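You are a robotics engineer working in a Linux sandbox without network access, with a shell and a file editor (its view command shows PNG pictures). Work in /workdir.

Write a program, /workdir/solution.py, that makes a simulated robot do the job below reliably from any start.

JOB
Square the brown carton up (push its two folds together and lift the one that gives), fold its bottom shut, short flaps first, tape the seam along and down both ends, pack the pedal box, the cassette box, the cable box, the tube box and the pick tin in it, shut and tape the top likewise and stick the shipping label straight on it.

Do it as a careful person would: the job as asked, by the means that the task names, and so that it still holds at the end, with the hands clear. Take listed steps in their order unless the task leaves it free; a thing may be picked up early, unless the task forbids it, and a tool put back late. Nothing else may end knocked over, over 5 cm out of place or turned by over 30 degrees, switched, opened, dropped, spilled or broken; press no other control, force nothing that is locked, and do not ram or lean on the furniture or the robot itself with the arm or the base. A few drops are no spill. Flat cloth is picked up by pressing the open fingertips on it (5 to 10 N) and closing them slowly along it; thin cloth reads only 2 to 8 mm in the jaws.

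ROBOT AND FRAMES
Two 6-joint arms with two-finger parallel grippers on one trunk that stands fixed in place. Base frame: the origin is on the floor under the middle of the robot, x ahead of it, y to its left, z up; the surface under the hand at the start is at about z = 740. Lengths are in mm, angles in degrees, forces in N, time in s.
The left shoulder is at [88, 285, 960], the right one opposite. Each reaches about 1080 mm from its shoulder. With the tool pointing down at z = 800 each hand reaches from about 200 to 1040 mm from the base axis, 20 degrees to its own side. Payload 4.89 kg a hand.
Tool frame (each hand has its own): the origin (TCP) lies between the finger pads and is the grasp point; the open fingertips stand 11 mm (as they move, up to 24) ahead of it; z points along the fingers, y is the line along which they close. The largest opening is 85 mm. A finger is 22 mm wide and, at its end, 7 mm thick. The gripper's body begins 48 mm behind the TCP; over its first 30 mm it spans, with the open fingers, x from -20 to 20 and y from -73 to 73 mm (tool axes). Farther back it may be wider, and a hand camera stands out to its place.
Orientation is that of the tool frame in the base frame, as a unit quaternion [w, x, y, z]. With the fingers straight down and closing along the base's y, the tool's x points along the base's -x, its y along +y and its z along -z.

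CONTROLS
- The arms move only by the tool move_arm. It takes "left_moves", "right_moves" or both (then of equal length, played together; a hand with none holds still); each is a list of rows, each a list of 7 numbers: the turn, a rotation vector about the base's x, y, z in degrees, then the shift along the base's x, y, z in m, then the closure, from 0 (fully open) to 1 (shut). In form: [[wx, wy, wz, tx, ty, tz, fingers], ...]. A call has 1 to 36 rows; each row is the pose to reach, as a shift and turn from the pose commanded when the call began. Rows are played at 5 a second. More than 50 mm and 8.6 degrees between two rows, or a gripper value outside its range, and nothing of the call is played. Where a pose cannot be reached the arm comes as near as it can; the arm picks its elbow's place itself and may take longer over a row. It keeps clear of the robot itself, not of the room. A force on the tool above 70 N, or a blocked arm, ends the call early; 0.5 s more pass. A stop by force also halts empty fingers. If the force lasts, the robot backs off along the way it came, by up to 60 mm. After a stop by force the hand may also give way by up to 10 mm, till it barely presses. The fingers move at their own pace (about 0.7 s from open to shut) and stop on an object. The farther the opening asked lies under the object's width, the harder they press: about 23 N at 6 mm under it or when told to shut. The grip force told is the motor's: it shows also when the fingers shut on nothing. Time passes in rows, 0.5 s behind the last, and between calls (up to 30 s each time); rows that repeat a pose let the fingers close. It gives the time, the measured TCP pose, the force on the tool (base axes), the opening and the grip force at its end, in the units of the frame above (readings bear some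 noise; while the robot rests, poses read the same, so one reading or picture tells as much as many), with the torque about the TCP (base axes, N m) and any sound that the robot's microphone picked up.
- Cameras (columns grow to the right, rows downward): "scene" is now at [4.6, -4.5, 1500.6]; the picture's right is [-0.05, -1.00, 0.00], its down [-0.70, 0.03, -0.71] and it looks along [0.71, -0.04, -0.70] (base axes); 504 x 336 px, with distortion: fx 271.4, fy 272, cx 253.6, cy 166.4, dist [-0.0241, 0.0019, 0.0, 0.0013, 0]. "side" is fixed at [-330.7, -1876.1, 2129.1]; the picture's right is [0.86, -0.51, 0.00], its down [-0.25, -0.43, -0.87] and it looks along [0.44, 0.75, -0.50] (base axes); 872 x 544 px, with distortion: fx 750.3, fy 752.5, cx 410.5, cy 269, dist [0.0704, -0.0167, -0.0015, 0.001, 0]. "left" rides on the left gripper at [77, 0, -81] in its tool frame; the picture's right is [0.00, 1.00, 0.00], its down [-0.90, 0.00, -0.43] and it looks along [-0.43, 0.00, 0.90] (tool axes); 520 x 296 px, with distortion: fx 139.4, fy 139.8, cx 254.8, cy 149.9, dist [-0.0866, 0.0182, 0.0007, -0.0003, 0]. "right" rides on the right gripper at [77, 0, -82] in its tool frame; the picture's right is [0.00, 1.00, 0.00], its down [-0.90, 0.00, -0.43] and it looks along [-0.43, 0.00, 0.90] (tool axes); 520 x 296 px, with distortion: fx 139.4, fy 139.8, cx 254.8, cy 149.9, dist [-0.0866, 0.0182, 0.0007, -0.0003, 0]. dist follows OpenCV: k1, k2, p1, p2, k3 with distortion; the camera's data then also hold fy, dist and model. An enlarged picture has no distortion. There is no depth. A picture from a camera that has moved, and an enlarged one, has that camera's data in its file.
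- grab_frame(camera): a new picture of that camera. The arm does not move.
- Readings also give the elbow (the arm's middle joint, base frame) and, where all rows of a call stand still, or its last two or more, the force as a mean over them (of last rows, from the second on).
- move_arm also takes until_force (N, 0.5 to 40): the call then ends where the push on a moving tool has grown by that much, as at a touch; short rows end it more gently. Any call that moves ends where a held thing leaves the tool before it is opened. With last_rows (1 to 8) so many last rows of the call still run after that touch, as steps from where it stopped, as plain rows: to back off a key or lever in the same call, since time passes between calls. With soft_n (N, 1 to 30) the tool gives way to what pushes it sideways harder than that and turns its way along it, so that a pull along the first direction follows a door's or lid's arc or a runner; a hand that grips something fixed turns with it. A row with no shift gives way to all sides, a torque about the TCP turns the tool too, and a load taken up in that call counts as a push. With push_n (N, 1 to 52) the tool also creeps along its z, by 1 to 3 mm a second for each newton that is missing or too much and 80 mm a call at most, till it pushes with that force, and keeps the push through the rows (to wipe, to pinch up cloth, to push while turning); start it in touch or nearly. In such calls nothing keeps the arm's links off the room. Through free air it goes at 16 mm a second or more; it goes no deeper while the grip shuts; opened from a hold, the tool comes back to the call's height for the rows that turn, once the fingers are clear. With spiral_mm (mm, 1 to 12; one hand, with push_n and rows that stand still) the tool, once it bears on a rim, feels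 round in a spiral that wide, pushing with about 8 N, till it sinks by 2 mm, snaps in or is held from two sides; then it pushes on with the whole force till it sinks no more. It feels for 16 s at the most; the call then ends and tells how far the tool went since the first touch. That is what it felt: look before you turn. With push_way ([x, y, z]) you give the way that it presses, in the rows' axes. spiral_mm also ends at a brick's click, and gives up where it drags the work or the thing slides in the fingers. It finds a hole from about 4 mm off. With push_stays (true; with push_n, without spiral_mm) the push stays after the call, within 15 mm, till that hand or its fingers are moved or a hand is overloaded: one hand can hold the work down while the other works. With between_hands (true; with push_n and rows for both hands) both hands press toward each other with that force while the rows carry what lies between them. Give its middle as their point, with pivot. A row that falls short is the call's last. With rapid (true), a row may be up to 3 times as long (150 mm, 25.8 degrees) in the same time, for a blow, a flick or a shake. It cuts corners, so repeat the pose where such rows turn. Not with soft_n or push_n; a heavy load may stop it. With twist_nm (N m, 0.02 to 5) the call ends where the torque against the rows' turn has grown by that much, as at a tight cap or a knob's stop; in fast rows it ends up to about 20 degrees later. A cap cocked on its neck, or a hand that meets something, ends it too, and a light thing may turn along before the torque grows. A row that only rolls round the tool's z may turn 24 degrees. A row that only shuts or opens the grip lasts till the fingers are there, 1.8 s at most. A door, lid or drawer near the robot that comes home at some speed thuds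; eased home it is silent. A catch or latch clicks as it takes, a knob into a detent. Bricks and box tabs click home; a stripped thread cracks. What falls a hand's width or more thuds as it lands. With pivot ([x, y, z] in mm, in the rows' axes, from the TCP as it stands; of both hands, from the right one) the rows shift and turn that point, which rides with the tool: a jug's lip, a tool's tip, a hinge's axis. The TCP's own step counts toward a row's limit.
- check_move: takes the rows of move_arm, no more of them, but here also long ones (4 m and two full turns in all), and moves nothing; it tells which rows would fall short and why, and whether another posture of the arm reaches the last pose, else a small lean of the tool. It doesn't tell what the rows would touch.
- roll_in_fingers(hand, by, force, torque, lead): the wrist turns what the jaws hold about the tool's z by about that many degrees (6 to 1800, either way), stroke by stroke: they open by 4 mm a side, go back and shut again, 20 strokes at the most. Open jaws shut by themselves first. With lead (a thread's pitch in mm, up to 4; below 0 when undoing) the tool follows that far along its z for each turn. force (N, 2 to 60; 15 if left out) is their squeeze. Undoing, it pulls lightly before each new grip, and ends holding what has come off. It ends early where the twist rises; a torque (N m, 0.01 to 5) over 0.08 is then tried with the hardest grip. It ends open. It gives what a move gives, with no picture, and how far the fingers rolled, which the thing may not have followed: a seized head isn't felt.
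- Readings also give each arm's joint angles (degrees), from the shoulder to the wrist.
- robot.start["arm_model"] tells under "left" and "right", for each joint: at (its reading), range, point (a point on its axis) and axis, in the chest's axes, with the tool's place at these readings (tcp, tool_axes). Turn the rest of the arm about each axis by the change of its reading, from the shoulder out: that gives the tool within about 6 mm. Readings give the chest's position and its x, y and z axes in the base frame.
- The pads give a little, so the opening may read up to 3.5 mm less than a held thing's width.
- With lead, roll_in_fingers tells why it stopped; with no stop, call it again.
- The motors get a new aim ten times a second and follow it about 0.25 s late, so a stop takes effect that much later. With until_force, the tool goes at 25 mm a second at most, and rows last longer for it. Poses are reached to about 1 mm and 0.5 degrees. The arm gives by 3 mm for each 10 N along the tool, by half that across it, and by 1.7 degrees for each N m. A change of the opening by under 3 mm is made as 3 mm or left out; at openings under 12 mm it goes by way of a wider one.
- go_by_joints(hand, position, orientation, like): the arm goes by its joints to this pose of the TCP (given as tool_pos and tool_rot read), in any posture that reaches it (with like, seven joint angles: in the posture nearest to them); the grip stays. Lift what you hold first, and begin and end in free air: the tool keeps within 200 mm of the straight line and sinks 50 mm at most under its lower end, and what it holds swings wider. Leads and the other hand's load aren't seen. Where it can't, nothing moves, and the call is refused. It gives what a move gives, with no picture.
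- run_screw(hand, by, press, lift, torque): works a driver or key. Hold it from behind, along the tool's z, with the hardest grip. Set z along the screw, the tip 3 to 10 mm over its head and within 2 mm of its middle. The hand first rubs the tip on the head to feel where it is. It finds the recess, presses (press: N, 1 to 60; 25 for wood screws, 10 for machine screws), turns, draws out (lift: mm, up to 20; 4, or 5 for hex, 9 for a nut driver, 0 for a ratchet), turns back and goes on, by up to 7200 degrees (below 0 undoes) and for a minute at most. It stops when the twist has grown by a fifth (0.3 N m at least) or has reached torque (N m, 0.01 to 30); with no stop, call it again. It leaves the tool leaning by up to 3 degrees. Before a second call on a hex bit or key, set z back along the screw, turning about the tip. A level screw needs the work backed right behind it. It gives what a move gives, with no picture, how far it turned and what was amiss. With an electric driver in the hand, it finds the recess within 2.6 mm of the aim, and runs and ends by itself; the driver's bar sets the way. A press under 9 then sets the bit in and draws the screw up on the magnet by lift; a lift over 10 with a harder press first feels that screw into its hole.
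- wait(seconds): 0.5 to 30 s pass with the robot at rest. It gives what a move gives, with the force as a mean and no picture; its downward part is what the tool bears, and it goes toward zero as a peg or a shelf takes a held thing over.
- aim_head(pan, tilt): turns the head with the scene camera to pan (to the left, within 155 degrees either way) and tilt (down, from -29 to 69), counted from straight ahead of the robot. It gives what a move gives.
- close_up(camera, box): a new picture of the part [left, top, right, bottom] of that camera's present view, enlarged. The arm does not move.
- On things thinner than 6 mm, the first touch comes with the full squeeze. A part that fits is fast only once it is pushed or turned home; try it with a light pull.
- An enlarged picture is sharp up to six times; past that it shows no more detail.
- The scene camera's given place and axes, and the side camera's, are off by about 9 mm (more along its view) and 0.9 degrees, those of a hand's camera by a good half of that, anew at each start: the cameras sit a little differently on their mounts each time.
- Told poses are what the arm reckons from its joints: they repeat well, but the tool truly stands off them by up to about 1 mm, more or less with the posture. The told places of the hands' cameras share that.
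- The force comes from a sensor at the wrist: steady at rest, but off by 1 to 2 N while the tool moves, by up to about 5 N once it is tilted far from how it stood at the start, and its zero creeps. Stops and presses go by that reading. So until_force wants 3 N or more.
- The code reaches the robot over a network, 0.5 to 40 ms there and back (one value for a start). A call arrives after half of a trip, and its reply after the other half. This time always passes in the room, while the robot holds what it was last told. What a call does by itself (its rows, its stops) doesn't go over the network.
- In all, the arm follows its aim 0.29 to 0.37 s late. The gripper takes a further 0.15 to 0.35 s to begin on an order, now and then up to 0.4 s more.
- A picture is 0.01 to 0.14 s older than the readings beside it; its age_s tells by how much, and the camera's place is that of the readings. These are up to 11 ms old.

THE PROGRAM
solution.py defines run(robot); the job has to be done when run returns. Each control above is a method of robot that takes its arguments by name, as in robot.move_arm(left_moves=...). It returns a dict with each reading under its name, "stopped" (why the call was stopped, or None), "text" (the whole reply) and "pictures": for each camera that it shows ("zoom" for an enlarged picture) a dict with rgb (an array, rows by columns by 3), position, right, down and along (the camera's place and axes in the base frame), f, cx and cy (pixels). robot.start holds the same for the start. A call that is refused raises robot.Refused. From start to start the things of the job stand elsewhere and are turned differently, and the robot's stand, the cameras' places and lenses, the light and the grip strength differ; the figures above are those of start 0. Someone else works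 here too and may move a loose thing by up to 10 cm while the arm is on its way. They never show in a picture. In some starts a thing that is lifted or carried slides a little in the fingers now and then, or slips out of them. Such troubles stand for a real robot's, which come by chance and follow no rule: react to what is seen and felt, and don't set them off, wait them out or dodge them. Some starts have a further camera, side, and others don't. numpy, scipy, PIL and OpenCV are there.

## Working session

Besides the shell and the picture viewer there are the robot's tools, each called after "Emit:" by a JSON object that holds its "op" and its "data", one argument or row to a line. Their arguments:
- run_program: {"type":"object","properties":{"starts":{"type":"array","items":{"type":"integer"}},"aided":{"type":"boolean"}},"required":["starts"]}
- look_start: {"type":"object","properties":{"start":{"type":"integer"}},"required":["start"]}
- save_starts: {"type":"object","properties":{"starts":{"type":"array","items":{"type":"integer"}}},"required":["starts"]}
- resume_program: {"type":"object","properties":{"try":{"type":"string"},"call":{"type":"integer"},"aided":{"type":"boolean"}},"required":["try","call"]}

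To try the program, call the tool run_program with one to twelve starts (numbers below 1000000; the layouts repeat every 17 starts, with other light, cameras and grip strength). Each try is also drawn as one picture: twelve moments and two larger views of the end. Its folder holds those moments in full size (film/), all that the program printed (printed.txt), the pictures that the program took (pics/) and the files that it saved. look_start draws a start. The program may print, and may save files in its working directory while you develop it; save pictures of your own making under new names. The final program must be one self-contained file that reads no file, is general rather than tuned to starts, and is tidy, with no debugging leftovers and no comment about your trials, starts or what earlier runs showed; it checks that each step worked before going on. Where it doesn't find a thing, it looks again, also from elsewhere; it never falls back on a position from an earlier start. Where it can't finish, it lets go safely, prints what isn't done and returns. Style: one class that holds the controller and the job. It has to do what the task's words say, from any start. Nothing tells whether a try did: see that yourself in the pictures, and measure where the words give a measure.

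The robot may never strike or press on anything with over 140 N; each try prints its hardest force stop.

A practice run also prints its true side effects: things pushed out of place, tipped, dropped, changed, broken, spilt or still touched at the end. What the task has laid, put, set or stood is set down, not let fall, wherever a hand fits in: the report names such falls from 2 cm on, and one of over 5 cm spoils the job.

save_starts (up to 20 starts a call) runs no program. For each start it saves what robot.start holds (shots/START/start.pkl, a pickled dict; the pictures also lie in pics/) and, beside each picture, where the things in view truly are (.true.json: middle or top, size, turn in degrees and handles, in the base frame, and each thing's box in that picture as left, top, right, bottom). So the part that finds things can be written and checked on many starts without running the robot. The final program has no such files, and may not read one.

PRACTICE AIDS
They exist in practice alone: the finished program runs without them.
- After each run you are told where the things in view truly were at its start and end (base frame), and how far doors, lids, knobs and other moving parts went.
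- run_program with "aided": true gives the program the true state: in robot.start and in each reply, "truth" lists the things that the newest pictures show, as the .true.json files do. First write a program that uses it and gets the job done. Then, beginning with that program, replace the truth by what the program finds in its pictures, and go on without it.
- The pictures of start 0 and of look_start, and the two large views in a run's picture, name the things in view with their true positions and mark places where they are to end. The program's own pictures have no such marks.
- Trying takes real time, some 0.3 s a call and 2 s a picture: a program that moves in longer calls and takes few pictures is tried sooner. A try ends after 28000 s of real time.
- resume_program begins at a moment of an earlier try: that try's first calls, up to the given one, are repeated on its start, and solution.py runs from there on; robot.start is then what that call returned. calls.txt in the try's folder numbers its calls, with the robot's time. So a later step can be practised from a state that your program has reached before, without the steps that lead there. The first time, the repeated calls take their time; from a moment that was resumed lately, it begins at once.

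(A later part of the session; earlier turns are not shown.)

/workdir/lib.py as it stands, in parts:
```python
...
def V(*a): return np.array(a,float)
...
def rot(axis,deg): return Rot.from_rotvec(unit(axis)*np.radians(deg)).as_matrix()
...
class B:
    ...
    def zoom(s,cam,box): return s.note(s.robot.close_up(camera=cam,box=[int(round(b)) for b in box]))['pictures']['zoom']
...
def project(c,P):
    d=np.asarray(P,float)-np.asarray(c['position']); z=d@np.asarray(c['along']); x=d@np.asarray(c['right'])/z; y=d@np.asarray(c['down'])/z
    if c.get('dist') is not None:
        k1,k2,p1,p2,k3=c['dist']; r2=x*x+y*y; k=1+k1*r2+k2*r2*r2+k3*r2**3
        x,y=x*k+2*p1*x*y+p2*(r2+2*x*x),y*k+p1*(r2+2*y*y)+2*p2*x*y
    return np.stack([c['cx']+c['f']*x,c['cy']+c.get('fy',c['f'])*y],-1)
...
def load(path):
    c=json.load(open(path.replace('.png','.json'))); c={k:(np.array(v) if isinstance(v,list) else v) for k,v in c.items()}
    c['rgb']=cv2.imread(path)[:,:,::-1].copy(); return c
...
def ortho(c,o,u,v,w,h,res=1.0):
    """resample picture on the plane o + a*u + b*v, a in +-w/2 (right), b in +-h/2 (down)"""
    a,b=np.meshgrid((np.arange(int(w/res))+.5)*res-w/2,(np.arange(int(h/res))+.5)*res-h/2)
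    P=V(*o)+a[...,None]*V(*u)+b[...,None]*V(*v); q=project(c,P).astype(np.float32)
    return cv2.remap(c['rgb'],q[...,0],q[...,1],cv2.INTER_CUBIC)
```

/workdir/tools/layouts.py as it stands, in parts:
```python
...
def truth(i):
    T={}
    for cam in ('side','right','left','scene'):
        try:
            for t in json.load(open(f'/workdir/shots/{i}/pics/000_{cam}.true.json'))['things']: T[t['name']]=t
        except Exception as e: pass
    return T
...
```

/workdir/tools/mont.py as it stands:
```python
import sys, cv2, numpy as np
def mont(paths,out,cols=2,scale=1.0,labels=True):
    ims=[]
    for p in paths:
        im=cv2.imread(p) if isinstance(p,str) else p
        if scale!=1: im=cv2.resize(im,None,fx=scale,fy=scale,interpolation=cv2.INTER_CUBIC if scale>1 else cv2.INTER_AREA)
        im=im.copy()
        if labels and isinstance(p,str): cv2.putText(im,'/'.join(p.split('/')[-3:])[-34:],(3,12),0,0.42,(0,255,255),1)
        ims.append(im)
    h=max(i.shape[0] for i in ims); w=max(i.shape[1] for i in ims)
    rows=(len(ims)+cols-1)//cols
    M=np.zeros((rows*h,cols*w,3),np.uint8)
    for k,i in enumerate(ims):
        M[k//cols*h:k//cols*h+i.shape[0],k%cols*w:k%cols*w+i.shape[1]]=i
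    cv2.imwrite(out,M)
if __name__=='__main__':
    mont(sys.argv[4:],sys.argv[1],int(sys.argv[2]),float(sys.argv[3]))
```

Emit:
{"op": "run_program", "data": {
  "starts": [18,21,25,31],
  "aided": true
}}

```text
start 18: the program ran to its end; ended at 20 s after 24 calls; force stops 0; side effects: none; picture: runs/047_start18/film.png
truly, at the start (base frame, mm): brown carton middle [791.0, 60.0, 742.0], turned -48.0 degrees; pedal box middle [873.0, 433.0, 764.0], turned -88.0 degrees; brown carton inside top [758.0, 30.0, 818.0], turned -48.0 degrees; cassette box middle [783.0, 434.0, 780.0], turned -93.0 degrees; cable box middle [688.0, 445.0, 759.0], turned -87.0 degrees; tube box middle [842.0, 322.0, 762.0], turned -3.0 degrees; pick tin middle [702.0, 330.0, 755.0], turned 3.0 degrees; shipping label middle [843.0, -477.0, 815.0], turned -79.0 degrees; white order tray middle [778.0, 394.0, 746.0], turned -91.0 degrees; brown carton left bottom flap middle [704.0, 29.0, 748.0], turned to 0.0 degrees (shut 90.0, open 0.0); brown carton front bottom flap middle [725.0, 1.0, 742.0], turned to 0.0 degrees (shut 90.0, open 0.0); red tape gun middle [754.0, -297.0, 769.0], turned 0.0 degrees; brown carton back bottom flap middle [825.0, -111.0, 751.0], turned to 0.0 degrees (shut 90.0, open 0.0); brown carton left wall middle [768.0, 86.0, 748.0], turned to 2.0 degrees (shut 90.0, open 0.0); brown carton back wall middle [891.0, -52.0, 751.0], turned to 178.0 degrees (shut 90.0, open 0.0)
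truly, at the end (base frame, mm): brown carton middle [791.0, 60.0, 742.0], turned -48.0 degrees; pedal box middle [873.0, 433.0, 764.0], turned -88.0 degrees; brown carton inside top [758.0, 30.0, 818.0], turned -48.0 degrees; cassette box middle [783.0, 434.0, 780.0], turned -93.0 degrees; cable box middle [688.0, 445.0, 759.0], turned -87.0 degrees; tube box middle [842.0, 322.0, 762.0], turned -3.0 degrees; pick tin middle [702.0, 330.0, 755.0], turned 3.0 degrees; shipping label middle [843.0, -477.0, 815.0], turned -79.0 degrees; brown carton back bottom flap middle [825.0, -111.0, 751.0], turned to 0.0 degrees (shut 90.0, open 0.0); brown carton back wall middle [891.0, -52.0, 751.0], turned to 178.0 degrees (shut 90.0, open 0.0); brown carton back top flap middle [957.0, 8.0, 751.0], turned to 0.0 degrees (shut 90.0, open 0.0); red tape gun middle [754.0, -297.0, 769.0], turned 0.0 degrees; brown carton front bottom flap middle [725.0, 1.0, 742.0], turned to 0.0 degrees (shut 90.0, open 0.0); brown carton left bottom flap middle [704.0, 29.0, 748.0], turned to 0.0 degrees (shut 90.0, open 0.0); brown carton left wall middle [768.0, 86.0, 748.0], turned to 2.0 degrees (shut 90.0, open 0.0); brown carton front top flap middle [857.0, 119.0, 742.0], turned to 0.0 degrees (shut 90.0, open 0.0)
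truly, parts that move: brown carton left bottom flap turns from 90 (shut) to 0 (open) degrees: 0 at the start, 0 to 0 on the way, 0 at the end; brown carton front bottom flap turns from 90 (shut) to 0 (open) degrees: 0 at the start, 0 to 0 on the way, 0 at the end; brown carton back bottom flap turns from 90 (shut) to 0 (open) degrees: 0 at the start, 0 to 0 on the way, 0 at the end; brown carton left wall turns from 90 (shut) to 0 (open) degrees: 2 at the start, 2 to 2 on the way, 2 at the end; brown carton back wall turns from 90 (shut) to 0 (open) degrees: 178 at the start, 178 to 178 on the way, 178 at the end; brown carton left top flap turns from 90 (shut) to 0 (open) degrees: 0 at the start, 0 to 0 on the way, 0 at the end; brown carton front top flap turns from 90 (shut) to 0 (open) degrees: 0 at the start, 0 to 0 on the way, 0 at the end; brown carton back top flap turns from 90 (shut) to 0 (open) degrees: 0 at the start, 0 to 0 on the way, 0 at the end
  !! None ['right hand out of reach, approached as far as the arm can: row 12 (row 12: joint 3 at its end (1 is at the shoulder); short by 8.0 mm and 1.0 degrees)']

start 21: the program ran to its end; ended at 20 s after 25 calls; force stops 0; side effects: none; picture: runs/047_start21/film.png
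truly, at the start (base frame, mm): pedal box middle [507.0, 300.0, 764.0], turned 84.0 degrees; brown carton inside top [606.0, -119.0, 818.0], turned -19.0 degrees; cassette box middle [596.0, 286.0, 780.0], turned 79.0 degrees; cable box middle [688.0, 262.0, 759.0], turned 85.0 degrees; tube box middle [554.0, 406.0, 762.0], turned 169.0 degrees; pick tin middle [691.0, 378.0, 755.0], turned 175.0 degrees; shipping label middle [645.0, -586.0, 815.0], turned -71.0 degrees; white order tray middle [607.0, 325.0, 746.0], turned 81.0 degrees; brown carton left bottom flap middle [559.0, -146.0, 748.0], turned to 0.0 degrees (shut 90.0, open 0.0); brown carton front bottom flap middle [591.0, -161.0, 742.0], turned to 0.0 degrees (shut 90.0, open 0.0); red tape gun middle [652.0, -394.0, 769.0], turned -1.0 degrees; brown carton back bottom flap middle [733.0, -211.0, 751.0], turned to 0.0 degrees (shut 90.0, open 0.0); brown carton left wall middle [587.0, -66.0, 748.0], turned to 2.0 degrees (shut 90.0, open 0.0); brown carton left top flap middle [615.0, 15.0, 748.0], turned to 0.0 degrees (shut 90.0, open 0.0); brown carton back wall middle [762.0, -127.0, 751.0], turned to 178.0 degrees (shut 90.0, open 0.0); brown carton front top flap middle [650.0, 7.0, 742.0], turned to 0.0 degrees (shut 90.0, open 0.0)
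truly, at the end (base frame, mm): pedal box middle [507.0, 300.0, 764.0], turned 84.0 degrees; brown carton inside top [606.0, -119.0, 818.0], turned -19.0 degrees; cassette box middle [596.0, 286.0, 780.0], turned 79.0 degrees; cable box middle [688.0, 262.0, 759.0], turned 85.0 degrees; tube box middle [554.0, 406.0, 762.0], turned 169.0 degrees; pick tin middle [691.0, 378.0, 755.0], turned 175.0 degrees; shipping label middle [645.0, -586.0, 815.0], turned -71.0 degrees; brown carton back wall middle [762.0, -127.0, 751.0], turned to 178.0 degrees (shut 90.0, open 0.0); brown carton back bottom flap middle [733.0, -211.0, 751.0], turned to 0.0 degrees (shut 90.0, open 0.0); brown carton left wall middle [587.0, -66.0, 748.0], turned to 2.0 degrees (shut 90.0, open 0.0); brown carton front bottom flap middle [591.0, -161.0, 742.0], turned to 0.0 degrees (shut 90.0, open 0.0); brown carton back top flap middle [791.0, -43.0, 751.0], turned to 0.0 degrees (shut 90.0, open 0.0); brown carton left bottom flap middle [559.0, -146.0, 748.0], turned to 0.0 degrees (shut 90.0, open 0.0); brown carton right top flap middle [823.0, -58.0, 744.0], turned to -0.0 degrees (shut 90.0, open 0.0); brown carton front top flap middle [650.0, 7.0, 742.0], turned to 0.0 degrees (shut 90.0, open 0.0); brown carton left top flap middle [615.0, 15.0, 748.0], turned to 0.0 degrees (shut 90.0, open 0.0)
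truly, parts that move: brown carton left bottom flap turns from 90 (shut) to 0 (open) degrees: 0 at the start, 0 to 0 on the way, 0 at the end; brown carton front bottom flap turns from 90 (shut) to 0 (open) degrees: 0 at the start, 0 to 0 on the way, 0 at the end; brown carton back bottom flap turns from 90 (shut) to 0 (open) degrees: 0 at the start, 0 to 0 on the way, 0 at the end; brown carton left wall turns from 90 (shut) to 0 (open) degrees: 2 at the start, 2 to 2 on the way, 2 at the end; brown carton left top flap turns from 90 (shut) to 0 (open) degrees: 0 at the start, 0 to 0 on the way, 0 at the end; brown carton back wall turns from 90 (shut) to 0 (open) degrees: 178 at the start, 178 to 178 on the way, 178 at the end; brown carton front top flap turns from 90 (shut) to 0 (open) degrees: 0 at the start, 0 to 0 on the way, 0 at the end; brown carton back top flap turns from 90 (shut) to 0 (open) degrees: 0 at the start, 0 to 0 on the way, 0 at the end

start 25: the program ran to its end; ended at 19 s after 24 calls; force stops 0; side effects: none; picture: runs/047_start25/film.png
truly, at the start (base frame, mm): pedal box middle [934.0, 326.0, 764.0], turned -105.0 degrees; brown carton inside top [761.0, -47.0, 818.0], turned 9.0 degrees; cassette box middle [848.0, 353.0, 780.0], turned -110.0 degrees; cable box middle [761.0, 392.0, 759.0], turned -104.0 degrees; tube box middle [871.0, 228.0, 762.0], turned -20.0 degrees; pick tin middle [740.0, 278.0, 755.0], turned -14.0 degrees; shipping label middle [787.0, -559.0, 815.0], turned -115.0 degrees; white order tray middle [831.0, 317.0, 746.0], turned -108.0 degrees; brown carton left bottom flap middle [732.0, -92.0, 748.0], turned to 0.0 degrees (shut 90.0, open 0.0); red tape gun middle [784.0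, -366.0, 769.0], turned -8.0 degrees; brown carton front bottom flap middle [767.0, -90.0, 742.0], turned to 0.0 degrees (shut 90.0, open 0.0); brown carton left wall middle [719.0, -8.0, 748.0], turned to 2.0 degrees (shut 90.0, open 0.0); brown carton left top flap middle [706.0, 76.0, 748.0], turned to 0.0 degrees (shut 90.0, open 0.0); brown carton front top flap middle [740.0, 85.0, 742.0], turned to 0.0 degrees (shut 90.0, open 0.0); brown carton back bottom flap middle [915.0, -68.0, 751.0], turned to 0.0 degrees (shut 90.0, open 0.0)
truly, at the end (base frame, mm): pedal box middle [934.0, 326.0, 764.0], turned -105.0 degrees; brown carton inside top [761.0, -47.0, 818.0], turned 9.0 degrees; cassette box middle [848.0, 353.0, 780.0], turned -110.0 degrees; cable box middle [761.0, 392.0, 759.0], turned -104.0 degrees; tube box middle [871.0, 228.0, 762.0], turned -20.0 degrees; pick tin middle [740.0, 278.0, 755.0], turned -14.0 degrees; shipping label middle [787.0, -559.0, 815.0], turned -115.0 degrees; brown carton back bottom flap middle [915.0, -68.0, 751.0], turned to 0.0 degrees (shut 90.0, open 0.0); brown carton front bottom flap middle [767.0, -90.0, 742.0], turned to 0.0 degrees (shut 90.0, open 0.0); brown carton left bottom flap middle [732.0, -92.0, 748.0], turned to 0.0 degrees (shut 90.0, open 0.0); brown carton back wall middle [902.0, 20.0, 751.0], turned to 178.0 degrees (shut 90.0, open 0.0); brown carton left wall middle [719.0, -8.0, 748.0], turned to 2.0 degrees (shut 90.0, open 0.0); brown carton back top flap middle [889.0, 108.0, 751.0], turned to 0.0 degrees (shut 90.0, open 0.0); brown carton left top flap middle [706.0, 76.0, 748.0], turned to 0.0 degrees (shut 90.0, open 0.0); brown carton front top flap middle [740.0, 85.0, 742.0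], turned to 0.0 degrees (shut 90.0, open 0.0); red tape gun middle [784.0, -366.0, 769.0], turned -8.0 degrees
truly, parts that move: brown carton left bottom flap turns from 90 (shut) to 0 (open) degrees: 0 at the start, 0 to 0 on the way, 0 at the end; brown carton front bottom flap turns from 90 (shut) to 0 (open) degrees: 0 at the start, 0 to 0 on the way, 0 at the end; brown carton left wall turns from 90 (shut) to 0 (open) degrees: 2 at the start, 2 to 2 on the way, 2 at the end; brown carton left top flap turns from 90 (shut) to 0 (open) degrees: 0 at the start, 0 to 0 on the way, 0 at the end; brown carton front top flap turns from 90 (shut) to 0 (open) degrees: 0 at the start, 0 to 0 on the way, 0 at the end; brown carton back bottom flap turns from 90 (shut) to 0 (open) degrees: 0 at the start, 0 to 0 on the way, 0 at the end; brown carton back top flap turns from 90 (shut) to 0 (open) degrees: 0 at the start, 0 to 0 on the way, 0 at the end; brown carton back wall turns from 90 (shut) to 0 (open) degrees: 178 at the start, 178 to 178 on the way, 178 at the end
  !! None ['right hand out of reach, approached as far as the arm can: row 14 (row 14: joint 3 at its end (1 is at the shoulder); short by 46.0 mm and 8.0 degrees)']

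start 31: the program ran to its end; ended at 20 s after 24 calls; force stops 0; side effects: none; picture: runs/047_start31/film.png
truly, at the start (base frame, mm): brown carton middle [774.0, 104.0, 742.0], turned 81.0 degrees; pedal box middle [793.0, 568.0, 764.0], turned -84.0 degrees; brown carton inside top [818.0, 97.0, 818.0], turned 81.0 degrees; cassette box middle [703.0, 563.0, 780.0], turned -89.0 degrees; cable box middle [608.0, 569.0, 759.0], turned -83.0 degrees; tube box middle [768.0, 454.0, 762.0], turned 1.0 degrees; pick tin middle [628.0, 454.0, 755.0], turned 7.0 degrees; shipping label middle [747.0, -445.0, 815.0], turned -78.0 degrees; brown carton left top flap middle [684.0, 82.0, 748.0], turned to 0.0 degrees (shut 90.0, open 0.0); white order tray middle [700.0, 523.0, 746.0], turned -87.0 degrees; brown carton front top flap middle [686.0, 118.0, 742.0], turned to 0.0 degrees (shut 90.0, open 0.0); brown carton left wall middle [768.0, 69.0, 748.0], turned to 2.0 degrees (shut 90.0, open 0.0); red tape gun middle [721.0, -241.0, 769.0], turned 2.0 degrees; brown carton back top flap middle [709.0, 266.0, 751.0], turned to 0.0 degrees (shut 90.0, open 0.0); brown carton left bottom flap middle [852.0, 56.0, 748.0], turned to 0.0 degrees (shut 90.0, open 0.0); brown carton front bottom flap middle [861.0, 90.0, 742.0], turned to 0.0 degrees (shut 90.0, open 0.0)
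truly, at the end (base frame, mm): brown carton middle [774.0, 104.0, 742.0], turned 81.0 degrees; pedal box middle [793.0, 568.0, 764.0], turned -84.0 degrees; brown carton inside top [818.0, 97.0, 818.0], turned 81.0 degrees; cassette box middle [703.0, 563.0, 780.0], turned -89.0 degrees; cable box middle [608.0, 569.0, 759.0], turned -83.0 degrees; tube box middle [768.0, 454.0, 762.0], turned 1.0 degrees; pick tin middle [628.0, 454.0, 755.0], turned 7.0 degrees; shipping label middle [747.0, -445.0, 815.0], turned -78.0 degrees; brown carton left wall middle [768.0, 69.0, 748.0], turned to 2.0 degrees (shut 90.0, open 0.0); brown carton left bottom flap middle [852.0, 56.0, 748.0], turned to 0.0 degrees (shut 90.0, open 0.0); white order tray middle [700.0, 523.0, 746.0], turned -87.0 degrees; brown carton left top flap middle [684.0, 82.0, 748.0], turned to 0.0 degrees (shut 90.0, open 0.0); brown carton front bottom flap middle [861.0, 90.0, 742.0], turned to 0.0 degrees (shut 90.0, open 0.0); brown carton front top flap middle [686.0, 118.0, 742.0], turned to 0.0 degrees (shut 90.0, open 0.0); brown carton back wall middle [797.0, 252.0, 751.0], turned to 178.0 degrees (shut 90.0, open 0.0); red tape gun middle [721.0, -241.0, 769.0], turned 2.0 degrees
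truly, parts that move: brown carton left top flap turns from 90 (shut) to 0 (open) degrees: 0 at the start, 0 to 0 on the way, 0 at the end; brown carton front top flap turns from 90 (shut) to 0 (open) degrees: 0 at the start, 0 to 0 on the way, 0 at the end; brown carton left wall turns from 90 (shut) to 0 (open) degrees: 2 at the start, 2 to 2 on the way, 2 at the end; brown carton back top flap turns from 90 (shut) to 0 (open) degrees: 0 at the start, 0 to 0 on the way, 0 at the end; brown carton left bottom flap turns from 90 (shut) to 0 (open) degrees: 0 at the start, 0 to 0 on the way, 0 at the end; brown carton front bottom flap turns from 90 (shut) to 0 (open) degrees: 0 at the start, 0 to 0 on the way, 0 at the end; brown carton back wall turns from 90 (shut) to 0 (open) degrees: 178 at the start, 178 to 178 on the way, 178 at the end; brown carton back bottom flap turns from 90 (shut) to 0 (open) degrees: 0 at the start, 0 to 0 on the way, 0 at the end
  !! None ['right hand out of reach, approached as far as the arm can: row 12 (row 12: joint 3 at its end (1 is at the shoulder); short by 30.0 mm and 4.0 degrees)']
```

```bash
cd /workdir; ls runs | tail -4; ls runs/047*
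```

```text
047_start18
047_start21
047_start25
047_start31
runs/047_start18:
calls.txt
film
film.png
pics
printed.txt
solution.py

runs/047_start21:
calls.txt
data.pkl
film
film.png
pics
printed.txt
solution.py

runs/047_start25:
calls.txt
film
film.png
pics
printed.txt
solution.py

runs/047_start31:
calls.txt
film
film.png
pics
printed.txt
solution.py
```

```bash
cd /workdir && ls runs/047_start25/pics | grep png | tr '\n' ' '; python3 tools/mont.py tmp/m.png 4 0.8 $(ls runs/047_start25/pics/*zoom.png | sort -V)
```

```text
000_left.png 000_right.png 000_scene.png 000_side.png 003_scene.png 004_zoom.png 005_zoom.png 006_zoom.png 007_zoom.png 008_zoom.png 010_zoom.png 011_zoom.png 013_zoom.png 014_zoom.png 017_zoom.png 018_zoom.png 020_zoom.png 021_zoom.png 023_zoom.png 024_zoom.png 
```

View /workdir/tmp/m.png

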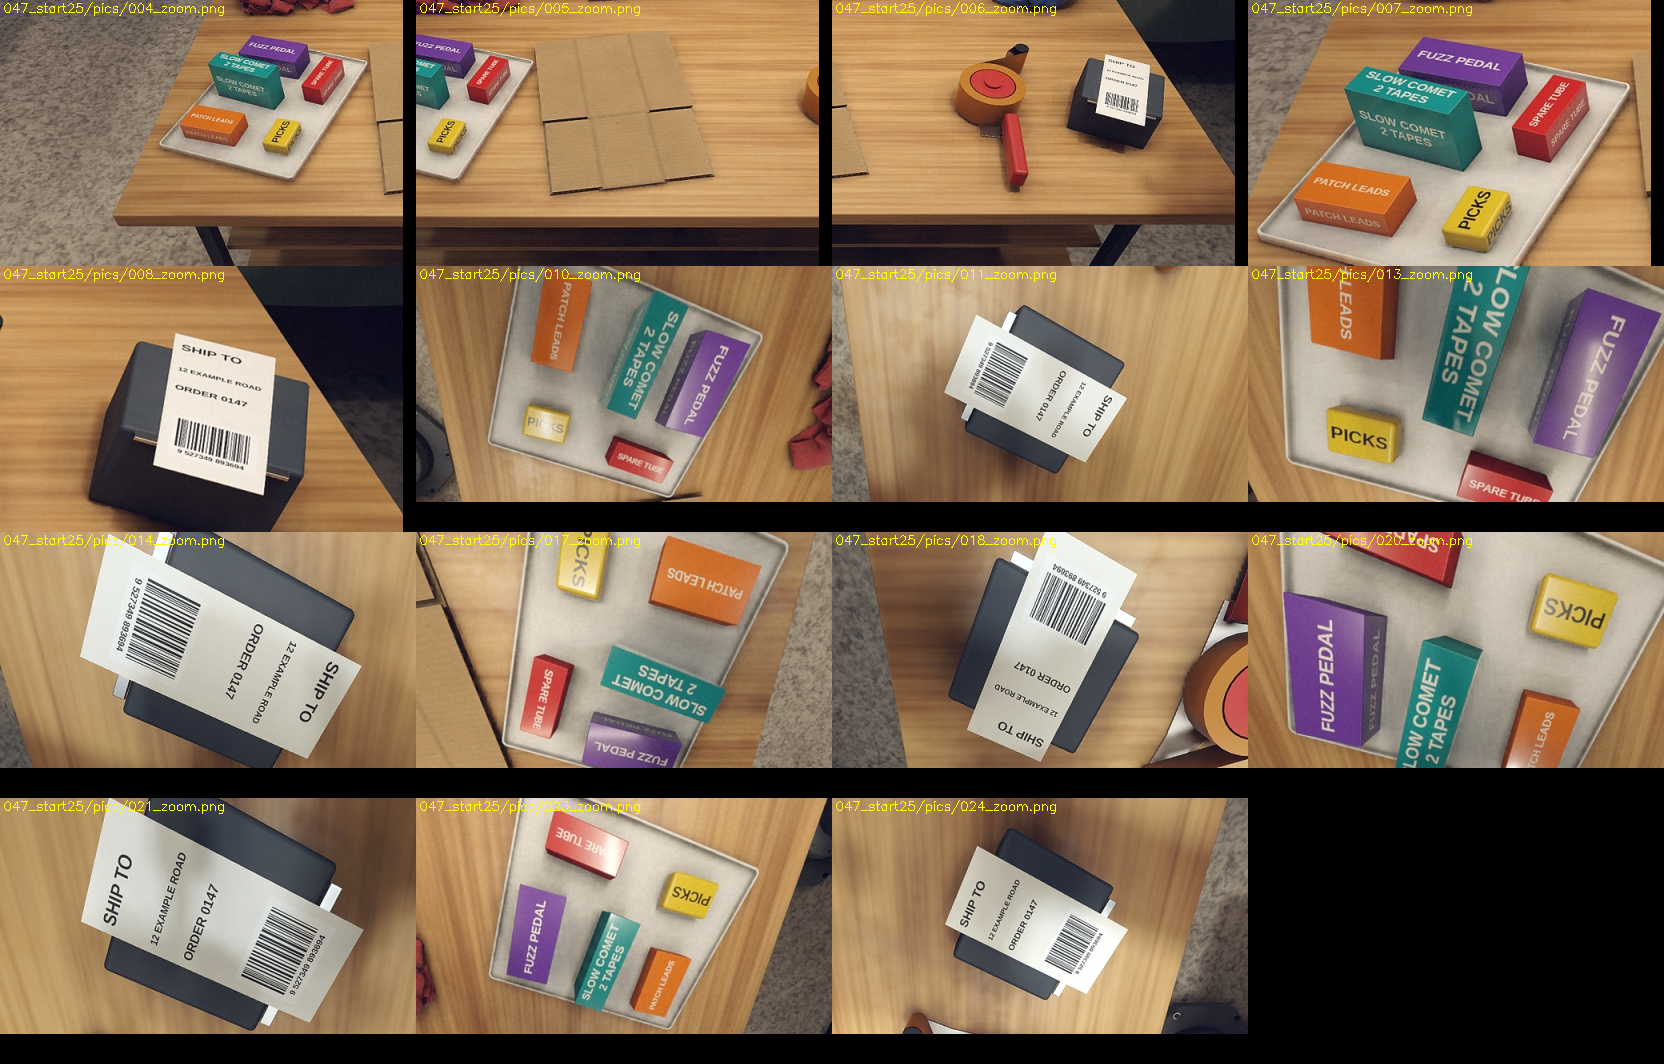

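```bash
cd /workdir
cat > /tmp/col.py <<'E'
import sys; sys.path.insert(0,'/workdir'); sys.path.insert(0,'/workdir/tools')
from lib import *; from layouts import truth
import glob
np.set_printoptions(precision=2)
S={}
def samp(c,P):
    q=project(c,P).astype(np.float32); H,W=c['rgb'].shape[:2]
    if q.min()<0 or q[...,0].max()>W-1 or q[...,1].max()>H-1: return None
    return cv2.remap(c['rgb'],q[...,0],q[...,1],cv2.INTER_LINEAR).reshape(-1,3).astype(float)
for d in sorted(glob.glob('runs/047*')):
    T=truth(int(d.split('start')[1])%17)
    for f in sorted(glob.glob(d+'/pics/*zoom.png')):
        c=load(f); hsv=cv2.cvtColor(c['rgb'],cv2.COLOR_RGB2HSV); m=(hsv[...,0]>10)&(hsv[...,0]<22)&(hsv[...,1]>90)&(hsv[...,1]<190)
        wood=np.median(c['rgb'][m],0); 
        im=cv2.cvtColor(c['rgb'],cv2.COLOR_RGB2HSV_FULL).astype(float)
        o=f'{d[-2:]} {f[-12:-9]} wood {wood.astype(int)} '
        if f[-12:-9] not in('007','010','017','023','008','018'): continue
        for k in ('pedal box','cassette box','cable box','tube box','pick tin','shipping label'):
            t=T[k]; a,b=np.meshgrid(np.linspace(-.3,.3,15)*t['size'][0],np.linspace(-.3,.3,15)*t['size'][1])
            P=V(*t['centre'][:2],t['foot_top_z'][1])+np.stack([a,b,0*a],-1)@rot(Z,t['yaw']).T
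            s=samp(c,P)
            if s is not None: o+=f' {k[:4]} {np.median(s,0).astype(int)}'
        print(o)
E
python3 /tmp/col.py
```

```text
18 007 wood [167 128  83]  peda [100  57 144] cass [ 78 137 136] cabl [198 107  35] tube [184  43  45] pick [207 179  47]
18 008 wood [161 122  80]  ship [223 219 213]
18 010 wood [162 118  76]  peda [134 102 145] cass [ 41 112 109] cabl [174  88  41] tube [205 134 123] pick [215 189 137]
18 017 wood [173 132  92]  peda [101  70 124] cass [ 44 118 115] tube [207 129 117] pick [226 199 139]
18 018 wood [167 128  91]  ship [204 191 181]
18 023 wood [163 120  79]  peda [100  60 131] cass [ 65 127 122] cabl [199 104  35] tube [193  83  78] pick [209 175  56]
21 007 wood [176 133  82]  peda [66 37 82] cass [24 69 66] cabl [128  60  33] tube [113  30  35] pick [123 133 113]
21 008 wood [175 129  77]  ship [78 78 80]
21 010 wood [197 142  84]  peda [168 134 153] cass [ 87 143 128] cabl [238 161 109] tube [165  49  45] pick [227 186  62]
21 017 wood [232 175 111]  cass [142 183 160] cabl [251 169 111] tube [173  48  49] pick [186 147  41]
21 018 wood [185 140  90]  ship [199 189 166]
21 023 wood [190 137  82]  peda [120  65 136] cass [140 172 150] cabl [234 146  81] tube [169  40  39] pick [208 167  39]
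25 007 wood [177 131  80]  peda [113  62 144] cass [ 49 138 130] cabl [211 112  33] tube [202  46  45] pick [218 185  43]
25 008 wood [183 136  83]  ship [242 233 220]
25 010 wood [159 117  73]  peda [122  82 142] cass [ 70 120 111] cabl [172  90  41] tube [195 109  95] pick [221 203 162]
25 017 wood [180 141  95]  cass [ 44 123 117] cabl [204 113  48] tube [205  86  78]
25 018 wood [155 121  78]  ship [197 194 181]
25 023 wood [180 136  87]  peda [127  81 152] cass [ 87 150 139] cabl [213 116  40] tube [235 175 160] pick [224 191  53]
31 007 wood [181 136  89]  peda [70 45 86] cass [35 95 88] cabl [161  99  37] tube [183 163 148] pick [185 168 152]
31 008 wood [176 127  79]  ship [166 139 128]
31 010 wood [201 153 100]  peda [134  89 168] cass [ 69 137 136] cabl [217 136  80] tube [228 132 122] pick [249 237 195]
31 017 wood [202 164 118]  peda [ 98  61 140] cass [ 42 133 133] tube [218 109 102] pick [247 225 151]
31 018 wood [196 150 107]  ship [210 196 178]
31 023 wood [209 164 113]  peda [121  74 162] cass [ 73 155 153] cabl [228 127  43] tube [236 150 140] pick [239 210  67]
```

```bash
cd /workdir && cat > /tmp/flat.py <<'E'
import sys; sys.path.insert(0,'/workdir'); sys.path.insert(0,'/workdir/tools')
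from lib import *; from layouts import truth; from mont import mont
import glob
ims=[]
for d in sorted(glob.glob('runs/047*'))[:3]:
    c=load(d+'/pics/005_zoom.png'); o=ortho(c,(750,0,750),-Y,-X,560,520,1.2); f=cv2.GaussianBlur(o.astype(np.float32),(0,0),1.5)+1
    a=np.log(f[...,0]/f[...,2]); b=np.log(f[...,0]/f[...,1])
    def n(a,s): return cv2.cvtColor(np.clip((a-np.median(a))*s+128,0,255).astype(np.uint8),cv2.COLOR_GRAY2BGR)
    ims+=[o[...,::-1],n(a,700),n(b,2000)]
mont(ims,'tmp/m.png',3,0.9)
E
python3 /tmp/flat.py
```

```text
(no output)
```

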